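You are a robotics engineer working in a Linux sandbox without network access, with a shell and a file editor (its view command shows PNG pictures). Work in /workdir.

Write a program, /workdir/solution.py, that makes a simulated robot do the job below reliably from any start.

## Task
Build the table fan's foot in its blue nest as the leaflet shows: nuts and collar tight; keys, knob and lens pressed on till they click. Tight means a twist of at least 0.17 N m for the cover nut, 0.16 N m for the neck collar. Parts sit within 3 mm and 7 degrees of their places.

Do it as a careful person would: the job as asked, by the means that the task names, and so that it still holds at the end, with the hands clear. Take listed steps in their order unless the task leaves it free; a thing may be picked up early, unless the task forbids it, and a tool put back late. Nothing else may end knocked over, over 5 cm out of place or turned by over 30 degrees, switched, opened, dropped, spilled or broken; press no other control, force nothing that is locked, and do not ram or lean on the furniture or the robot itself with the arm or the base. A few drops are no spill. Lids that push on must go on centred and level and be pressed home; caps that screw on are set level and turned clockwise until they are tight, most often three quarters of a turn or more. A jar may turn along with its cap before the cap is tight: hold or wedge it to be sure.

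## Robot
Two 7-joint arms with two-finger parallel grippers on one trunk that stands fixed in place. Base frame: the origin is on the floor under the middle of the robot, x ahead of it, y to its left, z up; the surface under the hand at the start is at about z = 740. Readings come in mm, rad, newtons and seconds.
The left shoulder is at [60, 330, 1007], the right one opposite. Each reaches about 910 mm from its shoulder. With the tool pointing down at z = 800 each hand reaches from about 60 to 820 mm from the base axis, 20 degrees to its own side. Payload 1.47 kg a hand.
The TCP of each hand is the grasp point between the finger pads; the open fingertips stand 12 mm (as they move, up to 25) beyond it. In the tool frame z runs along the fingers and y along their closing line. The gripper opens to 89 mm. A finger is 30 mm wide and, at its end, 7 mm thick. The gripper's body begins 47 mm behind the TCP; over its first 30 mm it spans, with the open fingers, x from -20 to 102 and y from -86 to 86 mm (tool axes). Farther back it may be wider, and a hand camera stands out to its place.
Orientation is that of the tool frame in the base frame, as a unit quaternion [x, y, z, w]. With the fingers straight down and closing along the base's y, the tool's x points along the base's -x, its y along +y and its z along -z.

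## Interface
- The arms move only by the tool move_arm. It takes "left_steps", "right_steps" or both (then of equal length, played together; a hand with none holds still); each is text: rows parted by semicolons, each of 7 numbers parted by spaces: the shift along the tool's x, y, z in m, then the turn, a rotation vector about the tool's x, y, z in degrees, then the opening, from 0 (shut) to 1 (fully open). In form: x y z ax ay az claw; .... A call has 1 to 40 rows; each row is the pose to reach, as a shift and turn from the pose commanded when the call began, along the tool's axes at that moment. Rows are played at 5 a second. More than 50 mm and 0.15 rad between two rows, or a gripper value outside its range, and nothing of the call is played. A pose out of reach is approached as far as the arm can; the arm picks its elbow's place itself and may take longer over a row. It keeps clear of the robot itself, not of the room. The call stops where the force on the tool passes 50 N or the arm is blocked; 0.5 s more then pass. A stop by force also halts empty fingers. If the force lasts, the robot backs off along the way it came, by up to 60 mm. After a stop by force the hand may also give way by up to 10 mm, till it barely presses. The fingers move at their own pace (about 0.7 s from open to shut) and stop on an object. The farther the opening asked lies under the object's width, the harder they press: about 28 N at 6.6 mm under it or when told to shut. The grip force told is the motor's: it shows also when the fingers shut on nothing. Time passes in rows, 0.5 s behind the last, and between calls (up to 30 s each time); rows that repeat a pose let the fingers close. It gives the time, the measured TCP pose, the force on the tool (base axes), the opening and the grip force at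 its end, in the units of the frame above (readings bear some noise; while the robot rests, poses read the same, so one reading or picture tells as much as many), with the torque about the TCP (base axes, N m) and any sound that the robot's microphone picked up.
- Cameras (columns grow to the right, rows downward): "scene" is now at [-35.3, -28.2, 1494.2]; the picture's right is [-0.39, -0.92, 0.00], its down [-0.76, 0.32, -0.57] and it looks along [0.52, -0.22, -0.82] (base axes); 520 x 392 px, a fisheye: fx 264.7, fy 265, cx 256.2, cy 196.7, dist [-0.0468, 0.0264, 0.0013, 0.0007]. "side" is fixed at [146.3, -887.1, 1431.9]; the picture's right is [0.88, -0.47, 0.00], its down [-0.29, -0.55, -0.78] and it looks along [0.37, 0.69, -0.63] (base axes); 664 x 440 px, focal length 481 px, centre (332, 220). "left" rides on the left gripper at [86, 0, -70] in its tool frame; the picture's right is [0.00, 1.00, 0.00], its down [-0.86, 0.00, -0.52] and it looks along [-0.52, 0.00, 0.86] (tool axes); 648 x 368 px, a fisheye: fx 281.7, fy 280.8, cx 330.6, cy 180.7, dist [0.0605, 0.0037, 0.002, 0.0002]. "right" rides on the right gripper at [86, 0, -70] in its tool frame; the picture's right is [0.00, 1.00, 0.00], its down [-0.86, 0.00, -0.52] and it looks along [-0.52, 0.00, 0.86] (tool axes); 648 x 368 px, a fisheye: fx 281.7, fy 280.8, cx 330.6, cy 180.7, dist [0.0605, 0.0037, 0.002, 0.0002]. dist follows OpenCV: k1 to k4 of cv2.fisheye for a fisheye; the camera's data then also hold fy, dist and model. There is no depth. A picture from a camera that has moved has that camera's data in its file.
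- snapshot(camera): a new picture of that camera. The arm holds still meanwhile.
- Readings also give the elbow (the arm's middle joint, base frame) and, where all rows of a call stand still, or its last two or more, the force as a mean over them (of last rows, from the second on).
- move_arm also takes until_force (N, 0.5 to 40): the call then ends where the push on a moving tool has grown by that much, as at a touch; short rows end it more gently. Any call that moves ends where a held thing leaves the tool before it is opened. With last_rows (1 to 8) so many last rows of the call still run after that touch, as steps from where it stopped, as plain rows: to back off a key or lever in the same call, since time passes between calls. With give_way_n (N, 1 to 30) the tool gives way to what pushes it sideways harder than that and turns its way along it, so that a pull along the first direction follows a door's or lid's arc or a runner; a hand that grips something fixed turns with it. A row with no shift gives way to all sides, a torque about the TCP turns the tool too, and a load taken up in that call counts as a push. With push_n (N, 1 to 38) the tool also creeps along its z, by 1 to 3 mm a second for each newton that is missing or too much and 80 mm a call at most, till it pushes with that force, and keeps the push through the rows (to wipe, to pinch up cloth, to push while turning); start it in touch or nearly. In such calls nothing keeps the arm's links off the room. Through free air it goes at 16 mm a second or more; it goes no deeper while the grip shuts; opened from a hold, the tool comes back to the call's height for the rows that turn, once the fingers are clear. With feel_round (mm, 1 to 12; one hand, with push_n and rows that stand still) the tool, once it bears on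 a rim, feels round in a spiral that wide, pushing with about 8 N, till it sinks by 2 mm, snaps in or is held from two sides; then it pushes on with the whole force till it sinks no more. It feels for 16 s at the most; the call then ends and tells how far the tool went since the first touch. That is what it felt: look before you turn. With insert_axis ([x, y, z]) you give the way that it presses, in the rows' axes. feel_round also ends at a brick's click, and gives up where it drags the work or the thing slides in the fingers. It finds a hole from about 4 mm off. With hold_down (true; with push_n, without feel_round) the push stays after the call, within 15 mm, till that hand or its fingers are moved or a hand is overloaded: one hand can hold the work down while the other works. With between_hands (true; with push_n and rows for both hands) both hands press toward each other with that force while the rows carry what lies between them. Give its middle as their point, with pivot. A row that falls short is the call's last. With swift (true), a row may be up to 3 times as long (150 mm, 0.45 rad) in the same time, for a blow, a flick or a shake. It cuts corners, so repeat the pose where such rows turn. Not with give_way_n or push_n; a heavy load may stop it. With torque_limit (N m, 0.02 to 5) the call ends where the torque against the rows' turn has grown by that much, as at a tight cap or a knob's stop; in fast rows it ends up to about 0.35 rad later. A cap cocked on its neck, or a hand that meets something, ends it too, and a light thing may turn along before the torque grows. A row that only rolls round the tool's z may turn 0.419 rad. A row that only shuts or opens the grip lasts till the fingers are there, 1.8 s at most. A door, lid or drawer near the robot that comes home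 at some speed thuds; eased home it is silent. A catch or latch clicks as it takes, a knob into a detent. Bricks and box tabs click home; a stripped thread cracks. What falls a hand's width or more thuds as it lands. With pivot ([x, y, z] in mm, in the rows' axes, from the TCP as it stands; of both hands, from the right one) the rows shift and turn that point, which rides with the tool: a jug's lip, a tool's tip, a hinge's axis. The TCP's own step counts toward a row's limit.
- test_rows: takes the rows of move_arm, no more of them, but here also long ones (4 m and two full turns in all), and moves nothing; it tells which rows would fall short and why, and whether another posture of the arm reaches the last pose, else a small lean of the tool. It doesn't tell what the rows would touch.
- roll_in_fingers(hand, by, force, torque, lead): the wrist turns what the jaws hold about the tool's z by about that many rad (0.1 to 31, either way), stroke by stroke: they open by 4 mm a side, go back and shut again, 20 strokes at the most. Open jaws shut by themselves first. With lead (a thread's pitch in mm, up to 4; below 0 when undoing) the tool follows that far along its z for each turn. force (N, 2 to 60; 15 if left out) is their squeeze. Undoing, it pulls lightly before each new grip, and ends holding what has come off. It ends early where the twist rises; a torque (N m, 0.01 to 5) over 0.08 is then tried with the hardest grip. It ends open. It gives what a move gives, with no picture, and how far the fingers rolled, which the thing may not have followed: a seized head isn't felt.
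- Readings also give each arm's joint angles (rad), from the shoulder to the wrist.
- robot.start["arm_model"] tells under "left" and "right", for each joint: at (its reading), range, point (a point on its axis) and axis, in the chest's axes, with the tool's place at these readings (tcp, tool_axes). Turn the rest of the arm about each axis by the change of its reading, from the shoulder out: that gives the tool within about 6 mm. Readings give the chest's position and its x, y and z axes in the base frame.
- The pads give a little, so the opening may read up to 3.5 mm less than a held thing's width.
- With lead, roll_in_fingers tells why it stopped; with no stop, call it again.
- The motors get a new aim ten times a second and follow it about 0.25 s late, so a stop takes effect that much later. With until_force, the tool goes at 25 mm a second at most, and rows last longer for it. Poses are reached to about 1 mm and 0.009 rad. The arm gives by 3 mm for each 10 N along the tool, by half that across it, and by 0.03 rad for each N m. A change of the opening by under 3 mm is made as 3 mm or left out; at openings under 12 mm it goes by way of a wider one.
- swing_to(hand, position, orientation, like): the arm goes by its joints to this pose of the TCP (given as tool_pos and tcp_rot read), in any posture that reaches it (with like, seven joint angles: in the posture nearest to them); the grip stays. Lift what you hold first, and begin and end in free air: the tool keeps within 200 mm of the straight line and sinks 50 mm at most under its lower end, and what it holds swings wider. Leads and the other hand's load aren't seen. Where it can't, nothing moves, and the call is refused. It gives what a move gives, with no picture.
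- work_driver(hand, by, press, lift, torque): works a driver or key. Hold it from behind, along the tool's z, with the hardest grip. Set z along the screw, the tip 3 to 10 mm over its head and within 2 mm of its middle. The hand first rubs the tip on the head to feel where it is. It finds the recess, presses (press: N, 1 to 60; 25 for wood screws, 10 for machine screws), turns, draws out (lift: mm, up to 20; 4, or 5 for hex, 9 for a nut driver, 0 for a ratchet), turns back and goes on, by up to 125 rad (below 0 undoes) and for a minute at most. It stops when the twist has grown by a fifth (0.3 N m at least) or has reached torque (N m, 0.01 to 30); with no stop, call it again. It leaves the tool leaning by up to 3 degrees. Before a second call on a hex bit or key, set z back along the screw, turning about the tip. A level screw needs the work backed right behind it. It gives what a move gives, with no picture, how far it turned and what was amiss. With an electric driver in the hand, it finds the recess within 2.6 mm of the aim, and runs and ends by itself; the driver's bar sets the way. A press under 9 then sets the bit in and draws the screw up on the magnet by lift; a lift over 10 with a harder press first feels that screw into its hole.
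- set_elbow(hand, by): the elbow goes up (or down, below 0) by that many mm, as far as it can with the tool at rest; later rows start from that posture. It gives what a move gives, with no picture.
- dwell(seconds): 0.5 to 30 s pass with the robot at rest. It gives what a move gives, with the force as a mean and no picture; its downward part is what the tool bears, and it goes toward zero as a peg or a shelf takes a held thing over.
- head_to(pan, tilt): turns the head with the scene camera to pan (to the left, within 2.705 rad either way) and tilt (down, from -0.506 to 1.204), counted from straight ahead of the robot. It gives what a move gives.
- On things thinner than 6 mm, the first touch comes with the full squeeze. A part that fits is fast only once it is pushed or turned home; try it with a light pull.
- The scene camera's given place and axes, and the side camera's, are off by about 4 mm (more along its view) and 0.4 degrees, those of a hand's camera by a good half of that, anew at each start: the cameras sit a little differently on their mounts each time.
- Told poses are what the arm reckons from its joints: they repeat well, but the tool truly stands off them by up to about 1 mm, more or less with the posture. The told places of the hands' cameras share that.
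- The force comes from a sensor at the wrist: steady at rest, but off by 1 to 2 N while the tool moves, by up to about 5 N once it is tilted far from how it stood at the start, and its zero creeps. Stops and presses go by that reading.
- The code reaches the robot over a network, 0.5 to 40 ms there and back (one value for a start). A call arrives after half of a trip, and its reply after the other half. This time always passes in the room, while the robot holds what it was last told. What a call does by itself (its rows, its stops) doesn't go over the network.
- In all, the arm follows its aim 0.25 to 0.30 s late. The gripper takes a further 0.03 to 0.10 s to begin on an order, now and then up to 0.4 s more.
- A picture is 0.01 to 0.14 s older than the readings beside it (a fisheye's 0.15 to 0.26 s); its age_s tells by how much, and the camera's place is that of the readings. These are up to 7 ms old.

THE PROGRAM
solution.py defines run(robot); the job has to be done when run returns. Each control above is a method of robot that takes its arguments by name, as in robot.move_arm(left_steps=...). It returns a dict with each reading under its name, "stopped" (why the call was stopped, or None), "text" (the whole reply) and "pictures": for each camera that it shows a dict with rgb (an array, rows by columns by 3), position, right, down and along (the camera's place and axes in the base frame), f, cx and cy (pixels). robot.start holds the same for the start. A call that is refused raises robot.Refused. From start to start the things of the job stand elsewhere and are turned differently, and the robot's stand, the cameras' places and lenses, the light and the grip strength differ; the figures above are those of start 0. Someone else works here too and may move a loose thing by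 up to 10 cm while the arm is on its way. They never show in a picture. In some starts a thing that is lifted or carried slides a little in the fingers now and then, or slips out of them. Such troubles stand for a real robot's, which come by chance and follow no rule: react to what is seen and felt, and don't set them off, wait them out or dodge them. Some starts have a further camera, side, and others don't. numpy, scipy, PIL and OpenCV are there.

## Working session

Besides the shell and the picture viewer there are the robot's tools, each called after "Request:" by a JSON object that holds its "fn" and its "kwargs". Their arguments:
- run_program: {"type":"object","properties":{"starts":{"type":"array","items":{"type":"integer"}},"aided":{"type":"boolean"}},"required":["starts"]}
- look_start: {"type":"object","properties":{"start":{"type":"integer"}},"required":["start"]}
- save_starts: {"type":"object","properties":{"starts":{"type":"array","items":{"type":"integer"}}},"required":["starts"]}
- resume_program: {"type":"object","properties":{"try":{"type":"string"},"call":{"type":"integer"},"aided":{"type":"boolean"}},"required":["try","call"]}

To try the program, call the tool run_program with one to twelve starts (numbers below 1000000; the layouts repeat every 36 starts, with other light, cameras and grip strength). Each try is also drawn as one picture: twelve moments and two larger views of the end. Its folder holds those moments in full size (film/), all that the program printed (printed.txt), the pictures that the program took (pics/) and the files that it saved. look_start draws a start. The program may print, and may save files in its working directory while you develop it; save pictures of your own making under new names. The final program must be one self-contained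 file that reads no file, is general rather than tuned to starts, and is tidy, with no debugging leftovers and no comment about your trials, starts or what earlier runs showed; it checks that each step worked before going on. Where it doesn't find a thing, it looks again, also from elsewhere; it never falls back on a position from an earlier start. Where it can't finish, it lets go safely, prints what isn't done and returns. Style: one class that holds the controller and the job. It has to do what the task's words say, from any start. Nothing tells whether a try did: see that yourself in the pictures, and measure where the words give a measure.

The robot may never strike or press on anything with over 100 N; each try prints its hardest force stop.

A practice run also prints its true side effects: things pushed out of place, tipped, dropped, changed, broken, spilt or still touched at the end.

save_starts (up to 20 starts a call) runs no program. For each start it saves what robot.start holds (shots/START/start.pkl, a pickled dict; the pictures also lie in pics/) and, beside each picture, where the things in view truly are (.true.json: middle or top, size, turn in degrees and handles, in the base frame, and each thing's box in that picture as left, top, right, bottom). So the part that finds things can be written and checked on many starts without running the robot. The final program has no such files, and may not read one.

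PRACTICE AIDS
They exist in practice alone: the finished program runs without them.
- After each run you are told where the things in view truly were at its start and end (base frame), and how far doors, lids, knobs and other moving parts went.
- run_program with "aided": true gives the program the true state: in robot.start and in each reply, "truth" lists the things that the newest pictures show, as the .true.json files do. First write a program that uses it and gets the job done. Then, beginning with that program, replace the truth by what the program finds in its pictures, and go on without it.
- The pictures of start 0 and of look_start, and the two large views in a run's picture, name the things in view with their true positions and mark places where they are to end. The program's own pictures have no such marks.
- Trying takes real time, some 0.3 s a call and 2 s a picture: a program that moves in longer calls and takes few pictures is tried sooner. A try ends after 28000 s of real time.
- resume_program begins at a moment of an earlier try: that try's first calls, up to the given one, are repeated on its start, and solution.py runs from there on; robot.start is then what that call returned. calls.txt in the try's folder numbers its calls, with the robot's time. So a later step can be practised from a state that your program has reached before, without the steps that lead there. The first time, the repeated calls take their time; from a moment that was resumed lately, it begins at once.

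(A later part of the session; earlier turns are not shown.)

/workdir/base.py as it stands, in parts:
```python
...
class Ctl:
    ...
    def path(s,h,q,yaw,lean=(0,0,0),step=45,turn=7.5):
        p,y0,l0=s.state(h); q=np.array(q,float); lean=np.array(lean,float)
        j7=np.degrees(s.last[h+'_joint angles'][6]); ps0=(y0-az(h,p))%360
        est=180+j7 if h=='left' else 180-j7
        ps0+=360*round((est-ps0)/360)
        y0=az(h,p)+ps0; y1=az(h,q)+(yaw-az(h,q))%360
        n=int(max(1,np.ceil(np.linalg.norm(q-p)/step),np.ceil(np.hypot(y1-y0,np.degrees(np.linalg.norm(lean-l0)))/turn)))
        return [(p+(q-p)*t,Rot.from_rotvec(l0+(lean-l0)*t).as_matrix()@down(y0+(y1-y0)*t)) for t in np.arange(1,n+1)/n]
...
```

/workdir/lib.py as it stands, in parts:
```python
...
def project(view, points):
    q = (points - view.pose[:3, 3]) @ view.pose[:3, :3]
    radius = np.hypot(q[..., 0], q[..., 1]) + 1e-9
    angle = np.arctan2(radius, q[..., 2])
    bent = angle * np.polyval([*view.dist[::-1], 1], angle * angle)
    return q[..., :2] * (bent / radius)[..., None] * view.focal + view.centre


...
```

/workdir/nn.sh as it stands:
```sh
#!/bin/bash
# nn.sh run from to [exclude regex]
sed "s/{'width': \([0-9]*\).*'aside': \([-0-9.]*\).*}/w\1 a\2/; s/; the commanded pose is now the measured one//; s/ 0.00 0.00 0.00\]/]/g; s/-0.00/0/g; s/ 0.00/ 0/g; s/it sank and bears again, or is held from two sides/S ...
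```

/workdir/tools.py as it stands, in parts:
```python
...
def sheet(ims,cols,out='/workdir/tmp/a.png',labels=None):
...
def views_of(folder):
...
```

Request:
{"fn": "run_program", "kwargs": {"starts": [72,73,74,75,76,77,78,79,80,81,82,83]}}

```text
start 72: the program ran to its end; ended at 1573 s after 816 calls; force stops 0; side effects: none; picture: runs/026_start72/film.png
truly, at the start (base frame, mm): iron weight middle [523.0, 175.0, 750.0], turned -124.0 degrees; iron weight middle [609.0, 160.0, 750.0], turned -4.0 degrees; run capacitor middle [685.0, -110.0, 756.0], turned 7.0 degrees; terminal block middle [373.0, 51.0, 749.0], turned 143.0 degrees; speed switch middle [698.0, 136.0, 764.0], turned -76.0 degrees; clockwork timer middle [721.0, -2.0, 766.0], turned 58.0 degrees; pilot lamp middle [536.0, 108.0, 763.0], turned -107.0 degrees; top cover middle [555.0, -372.0, 770.0], turned -90.0 degrees; trim ring middle [413.0, -543.0, 744.0], turned 177.0 degrees; neck tube middle [394.0, -438.0, 775.0], turned 173.0 degrees; cover nut middle [620.0, 82.0, 746.0], turned -110.0 degrees; cover nut middle [435.0, 98.0, 746.0], turned 125.0 degrees; piano key middle [650.0, -2.0, 747.0], turned -113.0 degrees; piano key middle [404.0, -135.0, 747.0], turned -162.0 degrees; piano key middle [424.0, -213.0, 747.0], turned -116.0 degrees; piano key middle [420.0, -378.0, 747.0], turned -168.0 degrees
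truly, at the end (base frame, mm): iron weight middle [571.0, -32.0, 766.0], turned -123.0 degrees; iron weight middle [571.0, -169.0, 766.0], turned -44.0 degrees; run capacitor middle [573.0, -100.0, 772.0], turned 90.0 degrees; terminal block middle [529.0, -49.0, 765.0], turned 90.0 degrees; speed switch middle [493.0, -67.0, 780.0], turned -90.0 degrees; clockwork timer middle [499.0, -163.0, 782.0], turned 0.0 degrees; pilot lamp middle [531.0, -108.0, 779.0], turned -118.0 degrees; top cover middle [536.0, -101.0, 786.0], turned -90.0 degrees; trim ring middle [500.0, -163.0, 798.0], turned -133.0 degrees; neck tube middle [573.0, -101.0, 829.0], turned -147.0 degrees; cover nut middle [571.0, -168.0, 800.0], turned -146.0 degrees; cover nut middle [571.0, -32.0, 800.0], turned 88.0 degrees; piano key middle [493.0, -34.0, 803.0], turned -90.0 degrees; piano key middle [493.0, -56.0, 803.0], turned -90.0 degrees; piano key middle [493.0, -78.0, 803.0], turned -90.0 degrees; piano key middle [493.0, -100.0, 803.0], turned 91.0 degrees
Trying again: the blue key has slid in the fingers
Trying again: the lens is not between the fingers
built 19 real 2114 cpu 46

start 73: the program ran to its end; ended at 1744 s after 923 calls; force stops 0; side effects: none; picture: runs/026_start73/film.png
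truly, at the start (base frame, mm): iron weight middle [442.0, 119.0, 750.0], turned 48.0 degrees; iron weight middle [797.0, 294.0, 750.0], turned -178.0 degrees; run capacitor middle [673.0, 160.0, 756.0], turned -29.0 degrees; terminal block middle [615.0, 173.0, 749.0], turned -54.0 degrees; speed switch middle [550.0, 440.0, 764.0], turned -124.0 degrees; clockwork timer middle [784.0, 99.0, 766.0], turned 169.0 degrees; pilot lamp middle [500.0, 225.0, 763.0], turned 123.0 degrees; top cover middle [741.0, -337.0, 770.0], turned 151.0 degrees; trim ring middle [504.0, -306.0, 744.0], turned 109.0 degrees; neck tube middle [515.0, -438.0, 775.0], turned 85.0 degrees; cover nut middle [810.0, 394.0, 746.0], turned 57.0 degrees; cover nut middle [731.0, 30.0, 746.0], turned -46.0 degrees; piano key middle [570.0, 272.0, 747.0], turned 167.0 degrees; piano key middle [532.0, 336.0, 747.0], turned -26.0 degrees; piano key middle [475.0, 22.0, 747.0], turned 6.0 degrees; piano key middle [444.0, -220.0, 747.0], turned 100.0 degrees
truly, at the end (base frame, mm): iron weight middle [621.0, 67.0, 766.0], turned 58.0 degrees; iron weight middle [621.0, -68.0, 766.0], turned 142.0 degrees; run capacitor middle [623.0, -1.0, 772.0], turned -90.0 degrees; terminal block middle [579.0, 52.0, 765.0], turned -90.0 degrees; speed switch middle [543.0, 34.0, 780.0], turned -90.0 degrees; clockwork timer middle [548.0, -62.0, 782.0], turned 180.0 degrees; pilot lamp middle [581.0, -8.0, 779.0], turned 104.0 degrees; top cover middle [585.0, 0.0, 786.0], turned -90.0 degrees; trim ring middle [549.0, -61.0, 798.0], turned 139.0 degrees; neck tube middle [623.0, 0.0, 829.0], turned 125.0 degrees; cover nut middle [621.0, -68.0, 800.0], turned -11.0 degrees; cover nut middle [621.0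, 68.0, 800.0], turned -61.0 degrees; piano key middle [543.0, 67.0, 803.0], turned 89.0 degrees; piano key middle [543.0, 45.0, 803.0], turned -90.0 degrees; piano key middle [543.0, 23.0, 803.0], turned 89.0 degrees; piano key middle [543.0, 1.0, 803.0], turned 89.0 degrees
built 19 real 2392 cpu 52

start 74: the program ran to its end; ended at 933 s after 688 calls; force stops 0; side effects: fb nut0 is still touched; picture: runs/026_start74/film.png
truly, at the start (base frame, mm): iron weight middle [390.0, 356.0, 750.0], turned 91.0 degrees; iron weight middle [617.0, 187.0, 750.0], turned 177.0 degrees; run capacitor middle [531.0, 427.0, 756.0], turned -162.0 degrees; terminal block middle [352.0, -100.0, 749.0], turned -36.0 degrees; speed switch middle [440.0, 278.0, 764.0], turned -167.0 degrees; clockwork timer middle [687.0, 314.0, 766.0], turned 9.0 degrees; pilot lamp middle [410.0, 197.0, 763.0], turned 90.0 degrees; top cover middle [587.0, -358.0, 770.0], turned 85.0 degrees; trim ring middle [426.0, -442.0, 744.0], turned -62.0 degrees; neck tube middle [425.0, -259.0, 775.0], turned 177.0 degrees; cover nut middle [466.0, 185.0, 746.0], turned -22.0 degrees; cover nut middle [587.0, 496.0, 746.0], turned -45.0 degrees; piano key middle [356.0, -48.0, 747.0], turned 35.0 degrees; piano key middle [559.0, 183.0, 747.0], turned -108.0 degrees; piano key middle [461.0, -304.0, 747.0], turned -98.0 degrees; piano key middle [489.0, 229.0, 747.0], turned -87.0 degrees
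truly, at the end (base frame, mm): iron weight middle [522.0, -68.0, 766.0], turned 53.0 degrees; iron weight middle [522.0, 69.0, 766.0], turned 169.0 degrees; run capacitor middle [523.0, 0.0, 772.0], turned 90.0 degrees; terminal block middle [479.0, 52.0, 765.0], turned -90.0 degrees; speed switch middle [444.0, 34.0, 780.0], turned -90.0 degrees; clockwork timer middle [449.0, -62.0, 782.0], turned -90.0 degrees; pilot lamp middle [481.0, -7.0, 779.0], turned 68.0 degrees; top cover middle [485.0, -1.0, 786.0], turned -90.0 degrees; trim ring middle [426.0, -442.0, 744.0], turned -62.0 degrees; neck tube middle [425.0, -259.0, 775.0], turned 177.0 degrees; cover nut middle [379.0, -527.0, 996.0], turned -99.0 degrees; cover nut middle [587.0, 496.0, 746.0], turned -45.0 degrees; piano key middle [358.0, -46.0, 747.0], turned 35.0 degrees; piano key middle [559.0, 183.0, 747.0], turned -108.0 degrees; piano key middle [461.0, -304.0, 747.0], turned -98.0 degrees; piano key middle [489.0, 229.0, 747.0], turned -87.0 degrees
Trying again: the weight slipped out
Trying again: the weight has slid in the fingers
Trying again: the nut has slid in the fingers
Trying again: it found no way there; nothing moved
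Trying again: it found no way there; nothing moved
Trying again: it found no way there; nothing moved
Trying again: it found no way there; nothing moved
Trying again: it found no way there; nothing moved
Trying again: it found no way there; nothing moved
Trying again: it found no way there; nothing moved
Trying again: it found no way there; nothing moved
Trying again: it found no way there; nothing moved
Trying again: it found no way there; nothing moved
Trying again: it found no way there; nothing moved
Trying again: it found no way there; nothing moved
Trying again: it found no way there; nothing moved
Trying again: it found no way there; nothing moved
Trying again: it found no way there; nothing moved
Trying again: it found no way there; nothing moved
Trying again: it found no way there; nothing moved
Trying again: it found no way there; nothing moved
Trying again: it found no way there; nothing moved
Trying again: it found no way there; nothing moved
Trying again: it found no way there; nothing moved
Trying again: it found no way there; nothing moved
Trying again: it found no way there; nothing moved
Giving up: the nut could not be fitted
Not done: nut, nut, red key, white key, yellow key, blue key, trim ring, lens, knob, tube, collar
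The hand is not clear yet: it found no way there; nothing moved
The hand is not clear yet: it found no way there; nothing moved
The hand is not clear yet: it found no way there; nothing moved
built 8 real 966 cpu 36

start 75: the program ran to its end; ended at 1508 s after 781 calls; force stops 0; side effects: none; picture: runs/026_start75/film.png
truly, at the start (base frame, mm): iron weight middle [614.0, 145.0, 750.0], turned 85.0 degrees; iron weight middle [455.0, 293.0, 750.0], turned 174.0 degrees; run capacitor middle [442.0, 146.0, 756.0], turned 92.0 degrees; terminal block middle [396.0, 218.0, 749.0], turned -151.0 degrees; speed switch middle [517.0, 139.0, 764.0], turned -38.0 degrees; clockwork timer middle [563.0, 379.0, 766.0], turned -119.0 degrees; pilot lamp middle [669.0, 175.0, 763.0], turned -95.0 degrees; top cover middle [608.0, -268.0, 770.0], turned -171.0 degrees; trim ring middle [533.0, -420.0, 744.0], turned 86.0 degrees; neck tube middle [402.0, -483.0, 775.0], turned -174.0 degrees; cover nut middle [364.0, 172.0, 746.0], turned 179.0 degrees; cover nut middle [515.0, 231.0, 746.0], turned 122.0 degrees; piano key middle [322.0, 56.0, 747.0], turned -57.0 degrees; piano key middle [681.0, 140.0, 747.0], turned 96.0 degrees; piano key middle [631.0, -150.0, 747.0], turned 86.0 degrees; piano key middle [393.0, -270.0, 747.0], turned -151.0 degrees
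truly, at the end (base frame, mm): iron weight middle [522.0, 18.0, 766.0], turned 84.0 degrees; iron weight middle [521.0, -118.0, 766.0], turned 144.0 degrees; run capacitor middle [523.0, -50.0, 772.0], turned 91.0 degrees; terminal block middle [479.0, 2.0, 765.0], turned -90.0 degrees; speed switch middle [443.0, -16.0, 780.0], turned -90.0 degrees; clockwork timer middle [449.0, -112.0, 782.0], turned -180.0 degrees; pilot lamp middle [481.0, -58.0, 779.0], turned -75.0 degrees; top cover middle [486.0, -50.0, 786.0], turned -90.0 degrees; trim ring middle [449.0, -112.0, 798.0], turned 126.0 degrees; neck tube middle [523.0, -50.0, 829.0], turned -124.0 degrees; cover nut middle [521.0, 18.0, 800.0], turned 137.0 degrees; cover nut middle [521.0, -118.0, 800.0], turned 74.0 degrees; piano key middle [443.0, 17.0, 803.0], turned -89.0 degrees; piano key middle [443.0, -5.0, 803.0], turned 90.0 degrees; piano key middle [443.0, -27.0, 803.0], turned 90.0 degrees; piano key middle [443.0, -49.0, 803.0], turned -90.0 degrees
built 19 real 2111 cpu 37

start 76: the program ran to its end; ended at 2168 s after 1251 calls; force stops 0; side effects: none; picture: runs/026_start76/film.png
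truly, at the start (base frame, mm): iron weight middle [626.0, 309.0, 750.0], turned -18.0 degrees; iron weight middle [670.0, 238.0, 750.0], turned -95.0 degrees; run capacitor middle [421.0, 510.0, 756.0], turned 7.0 degrees; terminal block middle [751.0, 104.0, 749.0], turned -6.0 degrees; speed switch middle [666.0, 465.0, 764.0], turned -155.0 degrees; clockwork timer middle [387.0, 330.0, 766.0], turned 126.0 degrees; pilot lamp middle [671.0, 371.0, 763.0], turned -138.0 degrees; top cover middle [645.0, -222.0, 770.0], turned 44.0 degrees; trim ring middle [449.0, -360.0, 744.0], turned -126.0 degrees; neck tube middle [461.0, -119.0, 775.0], turned 170.0 degrees; cover nut middle [694.0, 118.0, 746.0], turned 164.0 degrees; cover nut middle [471.0, 324.0, 746.0], turned -99.0 degrees; piano key middle [537.0, 304.0, 747.0], turned 154.0 degrees; piano key middle [471.0, 263.0, 747.0], turned 39.0 degrees; piano key middle [414.0, -7.0, 747.0], turned -21.0 degrees; piano key middle [655.0, 27.0, 747.0], turned 165.0 degrees
truly, at the end (base frame, mm): iron weight middle [571.0, -18.0, 766.0], turned -49.0 degrees; iron weight middle [571.0, 117.0, 766.0], turned -100.0 degrees; run capacitor middle [573.0, 50.0, 772.0], turned -90.0 degrees; terminal block middle [529.0, 102.0, 765.0], turned -90.0 degrees; speed switch middle [493.0, 84.0, 780.0], turned -90.0 degrees; clockwork timer middle [499.0, -13.0, 782.0], turned 90.0 degrees; pilot lamp middle [531.0, 41.0, 779.0], turned -165.0 degrees; top cover middle [535.0, 49.0, 786.0], turned -90.0 degrees; trim ring middle [499.0, -13.0, 798.0], turned -85.0 degrees; neck tube middle [573.0, 49.0, 829.0], turned 180.0 degrees; cover nut middle [571.0, 118.0, 800.0], turned 147.0 degrees; cover nut middle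 [571.0, -18.0, 800.0], turned -76.0 degrees; piano key middle [493.0, 117.0, 803.0], turned 90.0 degrees; piano key middle [493.0, 95.0, 803.0], turned -90.0 degrees; piano key middle [493.0, 73.0, 803.0], turned -90.0 degrees; piano key middle [493.0, 51.0, 803.0], turned -90.0 degrees
Trying again: the weight is not between the fingers
Trying again: the capacitor has slid in the fingers
Trying again: the lamp has slid in the fingers
Trying again: the nut slipped out
Trying again: the nut slipped out
Trying again: the blue key slipped out
built 19 real 2820 cpu 60

start 77: the program ran to its end; ended at 1732 s after 924 calls; force stops 0; side effects: none; picture: runs/026_start77/film.png
truly, at the start (base frame, mm): iron weight middle [391.0, 160.0, 750.0], turned 49.0 degrees; iron weight middle [704.0, 289.0, 750.0], turned 157.0 degrees; run capacitor middle [407.0, 339.0, 756.0], turned -58.0 degrees; terminal block middle [741.0, 116.0, 749.0], turned -162.0 degrees; speed switch middle [685.0, 366.0, 764.0], turned 179.0 degrees; clockwork timer middle [579.0, 332.0, 766.0], turned 8.0 degrees; pilot lamp middle [394.0, 412.0, 763.0], turned 177.0 degrees; top cover middle [595.0, -254.0, 770.0], turned -81.0 degrees; trim ring middle [711.0, -54.0, 744.0], turned 48.0 degrees; neck tube middle [791.0, -138.0, 775.0], turned 83.0 degrees; cover nut middle [396.0, 70.0, 746.0], turned 94.0 degrees; cover nut middle [434.0, 417.0, 746.0], turned -70.0 degrees; piano key middle [685.0, 48.0, 747.0], turned 33.0 degrees; piano key middle [476.0, 343.0, 747.0], turned -168.0 degrees; piano key middle [524.0, 339.0, 747.0], turned 135.0 degrees; piano key middle [389.0, 5.0, 747.0], turned 19.0 degrees
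truly, at the end (base frame, mm): iron weight middle [571.0, 119.0, 766.0], turned 59.0 degrees; iron weight middle [571.0, -18.0, 766.0], turned 127.0 degrees; run capacitor middle [573.0, 50.0, 772.0], turned -91.0 degrees; terminal block middle [529.0, 102.0, 765.0], turned 90.0 degrees; speed switch middle [493.0, 84.0, 780.0], turned -90.0 degrees; clockwork timer middle [499.0, -13.0, 782.0], turned 0.0 degrees; pilot lamp middle [532.0, 42.0, 779.0], turned 139.0 degrees; top cover middle [536.0, 49.0, 786.0], turned -90.0 degrees; trim ring middle [500.0, -13.0, 798.0], turned 8.0 degrees; neck tube middle [574.0, 50.0, 829.0], turned 102.0 degrees; cover nut middle [571.0, 118.0, 800.0], turned 68.0 degrees; cover nut middle [571.0, -18.0, 800.0], turned -125.0 degrees; piano key middle [493.0, 117.0, 803.0], turned -90.0 degrees; piano key middle [493.0, 95.0, 803.0], turned 90.0 degrees; piano key middle [493.0, 73.0, 803.0], turned 90.0 degrees; piano key middle [493.0, 51.0, 803.0], turned 90.0 degrees
built 19 real 2269 cpu 39

start 78: the program ran to its end; ended at 1632 s after 834 calls; force stops 0; side effects: none; picture: runs/026_start78/film.png
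truly, at the start (base frame, mm): iron weight middle [624.0, 24.0, 750.0], turned 141.0 degrees; iron weight middle [667.0, 154.0, 750.0], turned 111.0 degrees; run capacitor middle [387.0, -185.0, 756.0], turned -59.0 degrees; terminal block middle [691.0, -135.0, 749.0], turned 133.0 degrees; speed switch middle [600.0, 287.0, 764.0], turned -86.0 degrees; clockwork timer middle [341.0, 330.0, 766.0], turned -75.0 degrees; pilot lamp middle [577.0, 107.0, 763.0], turned 95.0 degrees; top cover middle [573.0, -357.0, 770.0], turned 78.0 degrees; trim ring middle [359.0, -331.0, 744.0], turned 158.0 degrees; neck tube middle [318.0, -238.0, 775.0], turned -56.0 degrees; cover nut middle [523.0, 166.0, 746.0], turned 82.0 degrees; cover nut middle [426.0, 212.0, 746.0], turned 80.0 degrees; piano key middle [399.0, 261.0, 747.0], turned 71.0 degrees; piano key middle [395.0, 128.0, 747.0], turned 170.0 degrees; piano key middle [650.0, -59.0, 747.0], turned 101.0 degrees; piano key middle [337.0, -128.0, 747.0], turned -68.0 degrees
truly, at the end (base frame, mm): iron weight middle [521.0, 18.0, 766.0], turned 151.0 degrees; iron weight middle [521.0, -118.0, 766.0], turned 71.0 degrees; run capacitor middle [523.0, -50.0, 772.0], turned -90.0 degrees; terminal block middle [479.0, 2.0, 765.0], turned 90.0 degrees; speed switch middle [442.0, -17.0, 780.0], turned -90.0 degrees; clockwork timer middle [448.0, -113.0, 782.0], turned 180.0 degrees; pilot lamp middle [481.0, -58.0, 779.0], turned 83.0 degrees; top cover middle [485.0, -51.0, 786.0], turned -90.0 degrees; trim ring middle [449.0, -113.0, 798.0], turned -172.0 degrees; neck tube middle [523.0, -51.0, 829.0], turned -47.0 degrees; cover nut middle [521.0, 18.0, 800.0], turned 42.0 degrees; cover nut middle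 [521.0, -118.0, 800.0], turned -52.0 degrees; piano key middle [442.0, 16.0, 803.0], turned 90.0 degrees; piano key middle [442.0, -6.0, 803.0], turned -90.0 degrees; piano key middle [442.0, -28.0, 803.0], turned 90.0 degrees; piano key middle [442.0, -50.0, 803.0], turned -90.0 degrees
Trying again: the switch is not between the fingers
built 19 real 2198 cpu 43

start 79: the program ran to its end; ended at 1658 s after 783 calls; force stops 0; side effects: none; picture: runs/026_start79/film.png
truly, at the start (base frame, mm): iron weight middle [468.0, -136.0, 750.0], turned -105.0 degrees; iron weight middle [465.0, 276.0, 750.0], turned -49.0 degrees; run capacitor middle [717.0, 103.0, 756.0], turned 116.0 degrees; terminal block middle [768.0, 21.0, 749.0], turned 107.0 degrees; speed switch middle [542.0, 146.0, 764.0], turned 0.0 degrees; clockwork timer middle [706.0, 315.0, 766.0], turned 141.0 degrees; pilot lamp middle [619.0, 181.0, 763.0], turned -44.0 degrees; top cover middle [708.0, -400.0, 770.0], turned 92.0 degrees; trim ring middle [590.0, -448.0, 744.0], turned -161.0 degrees; neck tube middle [500.0, -415.0, 775.0], turned -106.0 degrees; cover nut middle [560.0, -301.0, 746.0], turned -51.0 degrees; cover nut middle [545.0, 254.0, 746.0], turned -72.0 degrees; piano key middle [622.0, 92.0, 747.0], turned 48.0 degrees; piano key middle [421.0, 10.0, 747.0], turned 45.0 degrees; piano key middle [705.0, -169.0, 747.0], turned -87.0 degrees; piano key middle [425.0, 213.0, 747.0], turned 80.0 degrees
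truly, at the end (base frame, mm): iron weight middle [621.0, -168.0, 766.0], turned -95.0 degrees; iron weight middle [622.0, -32.0, 766.0], turned -59.0 degrees; run capacitor middle [623.0, -100.0, 772.0], turned 89.0 degrees; terminal block middle [579.0, -48.0, 765.0], turned 90.0 degrees; speed switch middle [543.0, -67.0, 780.0], turned -90.0 degrees; clockwork timer middle [549.0, -162.0, 782.0], turned 90.0 degrees; pilot lamp middle [581.0, -108.0, 779.0], turned -74.0 degrees; top cover middle [585.0, -100.0, 786.0], turned -90.0 degrees; trim ring middle [549.0, -162.0, 798.0], turned -131.0 degrees; neck tube middle [623.0, -100.0, 829.0], turned -76.0 degrees; cover nut middle [621.0, -32.0, 800.0], turned -41.0 degrees; cover nut middle [621.0, -168.0, 800.0], turned -127.0 degrees; piano key middle [543.0, -34.0, 803.0], turned 89.0 degrees; piano key middle [543.0, -56.0, 803.0], turned -91.0 degrees; piano key middle [543.0, -78.0, 803.0], turned 89.0 degrees; piano key middle [543.0, -100.0, 803.0], turned 90.0 degrees
built 19 real 2241 cpu 46

start 80: the program ran to its end; ended at 1648 s after 827 calls; force stops 0; side effects: none; picture: runs/026_start80/film.png
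truly, at the start (base frame, mm): iron weight middle [696.0, 82.0, 750.0], turned -106.0 degrees; iron weight middle [670.0, 508.0, 750.0], turned 25.0 degrees; run capacitor middle [635.0, 332.0, 756.0], turned 173.0 degrees; terminal block middle [683.0, 237.0, 749.0], turned -58.0 degrees; speed switch middle [549.0, 297.0, 764.0], turned -110.0 degrees; clockwork timer middle [415.0, 292.0, 766.0], turned -165.0 degrees; pilot lamp middle [607.0, 408.0, 763.0], turned -35.0 degrees; top cover middle [649.0, -222.0, 770.0], turned -93.0 degrees; trim ring middle [354.0, 15.0, 744.0], turned -10.0 degrees; neck tube middle [372.0, -219.0, 775.0], turned 163.0 degrees; cover nut middle [514.0, 389.0, 746.0], turned 156.0 degrees; cover nut middle [373.0, 96.0, 746.0], turned -164.0 degrees; piano key middle [661.0, 180.0, 747.0], turned -112.0 degrees; piano key middle [459.0, 424.0, 747.0], turned 133.0 degrees; piano key middle [389.0, 151.0, 747.0], turned -135.0 degrees; piano key middle [432.0, -119.0, 747.0], turned -109.0 degrees
truly, at the end (base frame, mm): iron weight middle [571.0, 167.0, 766.0], turned -102.0 degrees; iron weight middle [571.0, 32.0, 766.0], turned -25.0 degrees; run capacitor middle [573.0, 100.0, 772.0], turned 91.0 degrees; terminal block middle [529.0, 152.0, 765.0], turned -90.0 degrees; speed switch middle [493.0, 134.0, 780.0], turned -90.0 degrees; clockwork timer middle [498.0, 38.0, 782.0], turned 180.0 degrees; pilot lamp middle [531.0, 92.0, 779.0], turned -76.0 degrees; top cover middle [535.0, 100.0, 786.0], turned -90.0 degrees; trim ring middle [499.0, 37.0, 798.0], turned 30.0 degrees; neck tube middle [573.0, 100.0, 829.0], turned -157.0 degrees; cover nut middle [571.0, 168.0, 800.0], turned 111.0 degrees; cover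 nut middle [571.0, 32.0, 800.0], turned -167.0 degrees; piano key middle [493.0, 167.0, 803.0], turned 90.0 degrees; piano key middle [493.0, 145.0, 803.0], turned 90.0 degrees; piano key middle [493.0, 123.0, 803.0], turned -90.0 degrees; piano key middle [493.0, 101.0, 803.0], turned -90.0 degrees
Trying again: the lamp has slid in the fingers
Trying again: the red key slipped out
built 19 real 2135 cpu 42

start 81: the program ran to its end; ended at 1426 s after 712 calls; force stops 0; side effects: none; picture: runs/026_start81/film.png
truly, at the start (base frame, mm): iron weight middle [692.0, 18.0, 750.0], turned -85.0 degrees; iron weight middle [659.0, 159.0, 750.0], turned -48.0 degrees; run capacitor middle [718.0, 388.0, 756.0], turned -122.0 degrees; terminal block middle [713.0, 83.0, 749.0], turned 53.0 degrees; speed switch middle [627.0, 265.0, 764.0], turned 2.0 degrees; clockwork timer middle [528.0, 548.0, 766.0], turned -20.0 degrees; pilot lamp middle [717.0, 498.0, 763.0], turned 154.0 degrees; top cover middle [690.0, -238.0, 770.0], turned -16.0 degrees; trim ring middle [435.0, -335.0, 744.0], turned 35.0 degrees; neck tube middle [518.0, -112.0, 775.0], turned -164.0 degrees; cover nut middle [482.0, 292.0, 746.0], turned 51.0 degrees; cover nut middle [382.0, 346.0, 746.0], turned 99.0 degrees; piano key middle [537.0, 252.0, 747.0], turned 165.0 degrees; piano key middle [547.0, 307.0, 747.0], turned 38.0 degrees; piano key middle [419.0, -66.0, 747.0], turned -107.0 degrees; piano key middle [651.0, -76.0, 747.0], turned -88.0 degrees
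truly, at the end (base frame, mm): iron weight middle [571.0, -19.0, 766.0], turned -107.0 degrees; iron weight middle [572.0, 118.0, 766.0], turned -49.0 degrees; run capacitor middle [573.0, 50.0, 772.0], turned -90.0 degrees; terminal block middle [530.0, 102.0, 765.0], turned 90.0 degrees; speed switch middle [493.0, 84.0, 780.0], turned -90.0 degrees; clockwork timer middle [498.0, -12.0, 782.0], turned 0.0 degrees; pilot lamp middle [531.0, 42.0, 779.0], turned 113.0 degrees; top cover middle [535.0, 49.0, 786.0], turned -90.0 degrees; trim ring middle [499.0, -13.0, 798.0], turned 75.0 degrees; neck tube middle [573.0, 49.0, 829.0], turned -155.0 degrees; cover nut middle [571.0, -18.0, 800.0], turned 22.0 degrees; cover nut middle [571.0, 118.0, 800.0], turned 65.0 degrees; piano key middle [493.0, 117.0, 803.0], turned 89.0 degrees; piano key middle [493.0, 95.0, 803.0], turned -91.0 degrees; piano key middle [493.0, 73.0, 803.0], turned -91.0 degrees; piano key middle [493.0, 51.0, 803.0], turned -90.0 degrees
built 19 real 1949 cpu 37

start 82: the program ran to its end; ended at 1632 s after 831 calls; force stops 0; side effects: none; picture: runs/026_start82/film.png
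truly, at the start (base frame, mm): iron weight middle [702.0, 324.0, 750.0], turned -110.0 degrees; iron weight middle [635.0, 238.0, 750.0], turned 63.0 degrees; run capacitor middle [423.0, 409.0, 756.0], turned 170.0 degrees; terminal block middle [688.0, 171.0, 749.0], turned 26.0 degrees; speed switch middle [521.0, 259.0, 764.0], turned -96.0 degrees; clockwork timer middle [486.0, 349.0, 766.0], turned 168.0 degrees; pilot lamp middle [415.0, 275.0, 763.0], turned -165.0 degrees; top cover middle [739.0, -305.0, 770.0], turned 26.0 degrees; trim ring middle [534.0, -325.0, 744.0], turned 163.0 degrees; neck tube middle [714.0, -99.0, 775.0], turned -37.0 degrees; cover nut middle [408.0, -60.0, 746.0], turned 129.0 degrees; cover nut middle [387.0, 53.0, 746.0], turned 28.0 degrees; piano key middle [449.0, -247.0, 747.0], turned -164.0 degrees; piano key middle [403.0, 143.0, 747.0], turned -84.0 degrees; piano key middle [635.0, -166.0, 747.0], turned -162.0 degrees; piano key middle [536.0, -211.0, 747.0], turned -113.0 degrees
truly, at the end (base frame, mm): iron weight middle [571.0, 117.0, 766.0], turned -127.0 degrees; iron weight middle [570.0, -19.0, 766.0], turned 48.0 degrees; run capacitor middle [573.0, 49.0, 772.0], turned 90.0 degrees; terminal block middle [529.0, 102.0, 765.0], turned 90.0 degrees; speed switch middle [493.0, 84.0, 780.0], turned -90.0 degrees; clockwork timer middle [498.0, -12.0, 782.0], turned 180.0 degrees; pilot lamp middle [531.0, 42.0, 779.0], turned 179.0 degrees; top cover middle [535.0, 49.0, 786.0], turned -90.0 degrees; trim ring middle [499.0, -13.0, 798.0], turned -157.0 degrees; neck tube middle [572.0, 49.0, 829.0], turned -18.0 degrees; cover nut middle [571.0, -18.0, 800.0], turned 168.0 degrees; cover nut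 middle [571.0, 118.0, 800.0], turned -21.0 degrees; piano key middle [493.0, 117.0, 803.0], turned -90.0 degrees; piano key middle [493.0, 95.0, 803.0], turned -90.0 degrees; piano key middle [493.0, 73.0, 803.0], turned -90.0 degrees; piano key middle [493.0, 51.0, 803.0], turned -90.0 degrees
Trying again: the nut is not where it was
Trying again: the nut is not where it was
Trying again: the nut is not where it was
built 19 real 2356 cpu 54

start 83: the program ran to its end; ended at 1754 s after 911 calls; force stops 0; side effects: none; picture: runs/026_start83/film.png
truly, at the start (base frame, mm): iron weight middle [528.0, 258.0, 750.0], turned -95.0 degrees; iron weight middle [650.0, -45.0, 750.0], turned 130.0 degrees; run capacitor middle [410.0, 319.0, 756.0], turned 146.0 degrees; terminal block middle [729.0, -49.0, 749.0], turned 69.0 degrees; speed switch middle [417.0, 135.0, 764.0], turned 78.0 degrees; clockwork timer middle [516.0, 165.0, 766.0], turned -122.0 degrees; pilot lamp middle [605.0, 166.0, 763.0], turned 38.0 degrees; top cover middle [686.0, -392.0, 770.0], turned -91.0 degrees; trim ring middle [525.0, -285.0, 744.0], turned 167.0 degrees; neck tube middle [698.0, -242.0, 775.0], turned -1.0 degrees; cover nut middle [405.0, -130.0, 746.0], turned 175.0 degrees; cover nut middle [584.0, 373.0, 746.0], turned 74.0 degrees; piano key middle [568.0, 102.0, 747.0], turned 158.0 degrees; piano key middle [711.0, 160.0, 747.0], turned 139.0 degrees; piano key middle [640.0, -121.0, 747.0], turned 153.0 degrees; piano key middle [384.0, -253.0, 747.0], turned -38.0 degrees
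truly, at the end (base frame, mm): iron weight middle [571.0, -33.0, 766.0], turned -104.0 degrees; iron weight middle [570.0, -168.0, 766.0], turned 141.0 degrees; run capacitor middle [573.0, -100.0, 772.0], turned 90.0 degrees; terminal block middle [529.0, -48.0, 765.0], turned 90.0 degrees; speed switch middle [493.0, -67.0, 780.0], turned -90.0 degrees; clockwork timer middle [498.0, -162.0, 782.0], turned 180.0 degrees; pilot lamp middle [531.0, -108.0, 779.0], turned 23.0 degrees; top cover middle [535.0, -101.0, 786.0], turned -90.0 degrees; trim ring middle [499.0, -163.0, 798.0], turned 177.0 degrees; neck tube middle [573.0, -101.0, 829.0], turned 9.0 degrees; cover nut middle [571.0, -32.0, 800.0], turned 171.0 degrees; cover nut middle [571.0, -168.0, 800.0], turned 28.0 degrees; piano key middle [493.0, -34.0, 803.0], turned -91.0 degrees; piano key middle [493.0, -56.0, 803.0], turned -90.0 degrees; piano key middle [493.0, -78.0, 803.0], turned 90.0 degrees; piano key middle [493.0, -100.0, 803.0], turned 89.0 degrees
built 19 real 2315 cpu 57
```

```bash
cd /workdir && grep -B5 -A1 "not where it was" runs/026_start82/notes.txt | grep -v '>>' | cut -c1-130 | head -24; echo; grep -B3 -A2 "slipped out" runs/026_start76/notes.txt | cut -c1-150; grep -h -B1 -A1 "not between" runs/026_start7[268]/notes.txt | cut -c1-120
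```

```text
 745.3 #405   rolled 818.30 fingers rolled: 15.202 / strokes: 9
 757.7 #406   rolled 818.20 fingers rolled: 0.419 / strokes: 2 / stopped: the twist at the wrist rose to the torque asked for
 772.0 #407   rolled 818.00 fingers rolled: 0.663 / strokes: 2 / stopped: the twist at the wrist rose to the torque asked for
 783.2 #408   rolled 818.00 fingers rolled: 0.017 / strokes: 2 / stopped: the twist at the wrist rose to the torque asked for
 788.0 #412 nut right {'width': 23, 'aside': 0} 0 True [409.1 -58.8 739.7 0.00 0.00 0.00] 10.25
 791.5 #414 TROUBLE the nut is not where it was
 803.7 #421   examined 0 [408.5 -59.8 739.8 0.00 0.00 0.00] 0.55
 803.7 #421 nut right {'width': 23, 'aside': 0} 0 True [408.5 -59.8 739.8 0.00 0.00 0.00] 10.20
 809.9 #423 TROUBLE the nut is not where it was
 822.1 #430   examined 0 [408.4 -59.7 739.8 0.00 0.00 0.00] 0.60
 822.1 #430 nut right {'width': 23, 'aside': 0} 0 True [408.4 -59.7 739.8 0.00 0.00 0.00] 10.21
 828.1 #432 TROUBLE the nut is not where it was
 881.3 #467   examined 0 [409.8 -59.4 739.7 0.00 0.00 0.00] 0.56

 886.3 #614   gripped 22.80 [-0.18 -0.20 0.00 0.00 0.00 0.00] 0.67 [-0.35 -0.20 -0.41 -0.11 0.00 0.00]
 890.7 #617     >> stopped in row 6 (left hand): the held thing left the tool; the commanded pose is now the measured one
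 890.7 #617   lost at [572.2 117.9 829.1 -0.11 0.13 -19.58]
 890.7 #617 TROUBLE the nut slipped out
 902.8 #624   examined 0 [515.6 200.6 739.6 0.00 0.00 0.00] 0.82
 919.2 #630   examined 0 [515.7 200.9 739.6 0.00 0.00 0.00] 0.76
--
1137.5 #675   gripped 22.50 [-0.01 -0.13 0.00 0.00 0.00 0.00] 0.76 [0.06 -0.13 -0.40 0.26 0.22 0.00]
1139.9 #677     >> heard: thud
1139.9 #677   lost at [514.6 200.7 830.3 0.00 0.00 -79.7]
1139.9 #677 TROUBLE the nut slipped out
1150.2 #684   examined 0 [451.4 220.1 739.6 0.00 0.00 0.00] 0.73
1166.8 #690   examined 0 [451.2 220.4 739.6 0.00 0.00 0.00] 0.78
--
1622.7 #923   gripped 24.00 [-0.16 0.00 0.00 0.00 0.00 -0.06] 0.03 [-0.12 0.00 0.06 0.14 -0.21 -0.06]
1626.6 #926     >> stopped in row 5 (right hand): the held thing left the tool; the commanded pose is now the measured one
1626.6 #926   lost at [601.0 36.7 828.9 0.07 -0.18 20.67]
1626.6 #926 TROUBLE the blue key slipped out
1638.2 #933   examined 0 [701.9 -23.09 739.8 0.00 0.00 17.67] 0.91
1656.1 #939   examined 0 [701.8 -23.42 739.8 0.00 0.00 17.59] 0.76
1221.8 #632   astride [0.00 0.00 0.00 0.00 0.00 0.00] 0.00 [0.07 0.01 0.23 0.00 0.00 0.00] 0.35
1221.8 #632 TROUBLE the lens is not between the fingers
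1240.6 #647   examined 0 [738.6 -326.1 739.9 0.00 0.00 0.00] 0.80
--
 116.0 #64   astride [0.00 0.00 0.00 0.00 0.00 0.00] 0.00 [-0.24 -0.00 -0.70 0.00 0.00 0.00] 0.43
 116.0 #64 TROUBLE the weight is not between the fingers
 130.3 #73   examined 0 [714.4 210.1 739.6 0.00 0.00 0.00] 0.81
--
 358.8 #234   astride [-0.01 -0.03 0.00 0.00 0.00 0.80] 0.04 [0.00 0.00 -0.11 0.00 0.00 -0.00] 0.49
 358.8 #234 TROUBLE the switch is not between the fingers
 371.2 #243   examined 0 [643.6 364.5 739.0 0.00 0.00 90.7] 0.70
```

```bash
cd /workdir && python3 - <<'EOF'
import sys; sys.path.insert(0,'/workdir')
from tools import *
from lib import *
np.set_printoptions(suppress=True,precision=2)
V,D=views_of('runs/026_start82')
W=[v for v in V if 788<v.time<900 and v.where[0]=='take']
ims=[]
for v in W[:1]+W[3:4]:
    p=project(v,np.array([408.5+8,-59.8,751.8])); print(v.time,p,v.tones[int(p[1]),int(p[0])],v.rgb[int(p[1]),int(p[0])]); ims.append(v.rgb)
sheet(ims,2)
EOF
./nn.sh 026_start82 880 900 '>>' 120; grep -h "  seen" runs/026*/notes.txt | wc -l;  for f in runs/026*/notes.txt; do awk '/\{.width/{n=$3" "$4} /  seen/{if($NF<0.4) print substr(FILENAME,15,2),$1,n,$NF}' $f; done | tr '\n' '|'
```

```text
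791.5 [338.14  73.16] [ 4.31  0.24 -1.3 ] [72 56 14]
889.3 [321.12  84.24] [ 4.95  0.3  -1.15] [140 103  31]
 881.3 #467   examined 0 [409.8 -59.4 739.7] 0.56
 881.3 #467 nut left w23 a0 0 True [409.8 -59.4 739.7] 10.61
 889.3 #469   seen [-0.13 0.19 0] 0.74
 896.2 #473   astride [-0.12 -0.60 0] 0.69 [0.02 -0.28 0.12] 0.70
 898.2 #475   gripped 22.60 [0.09 -0.46 0] 0.70 [-0.22 -0.46 0.21]
266
76 1988.8 tube right 0.39|78 201.4 capacitor right 0.32|81 1245.2 tube right 0.38|83 1493.0 tube right 0.31|
```

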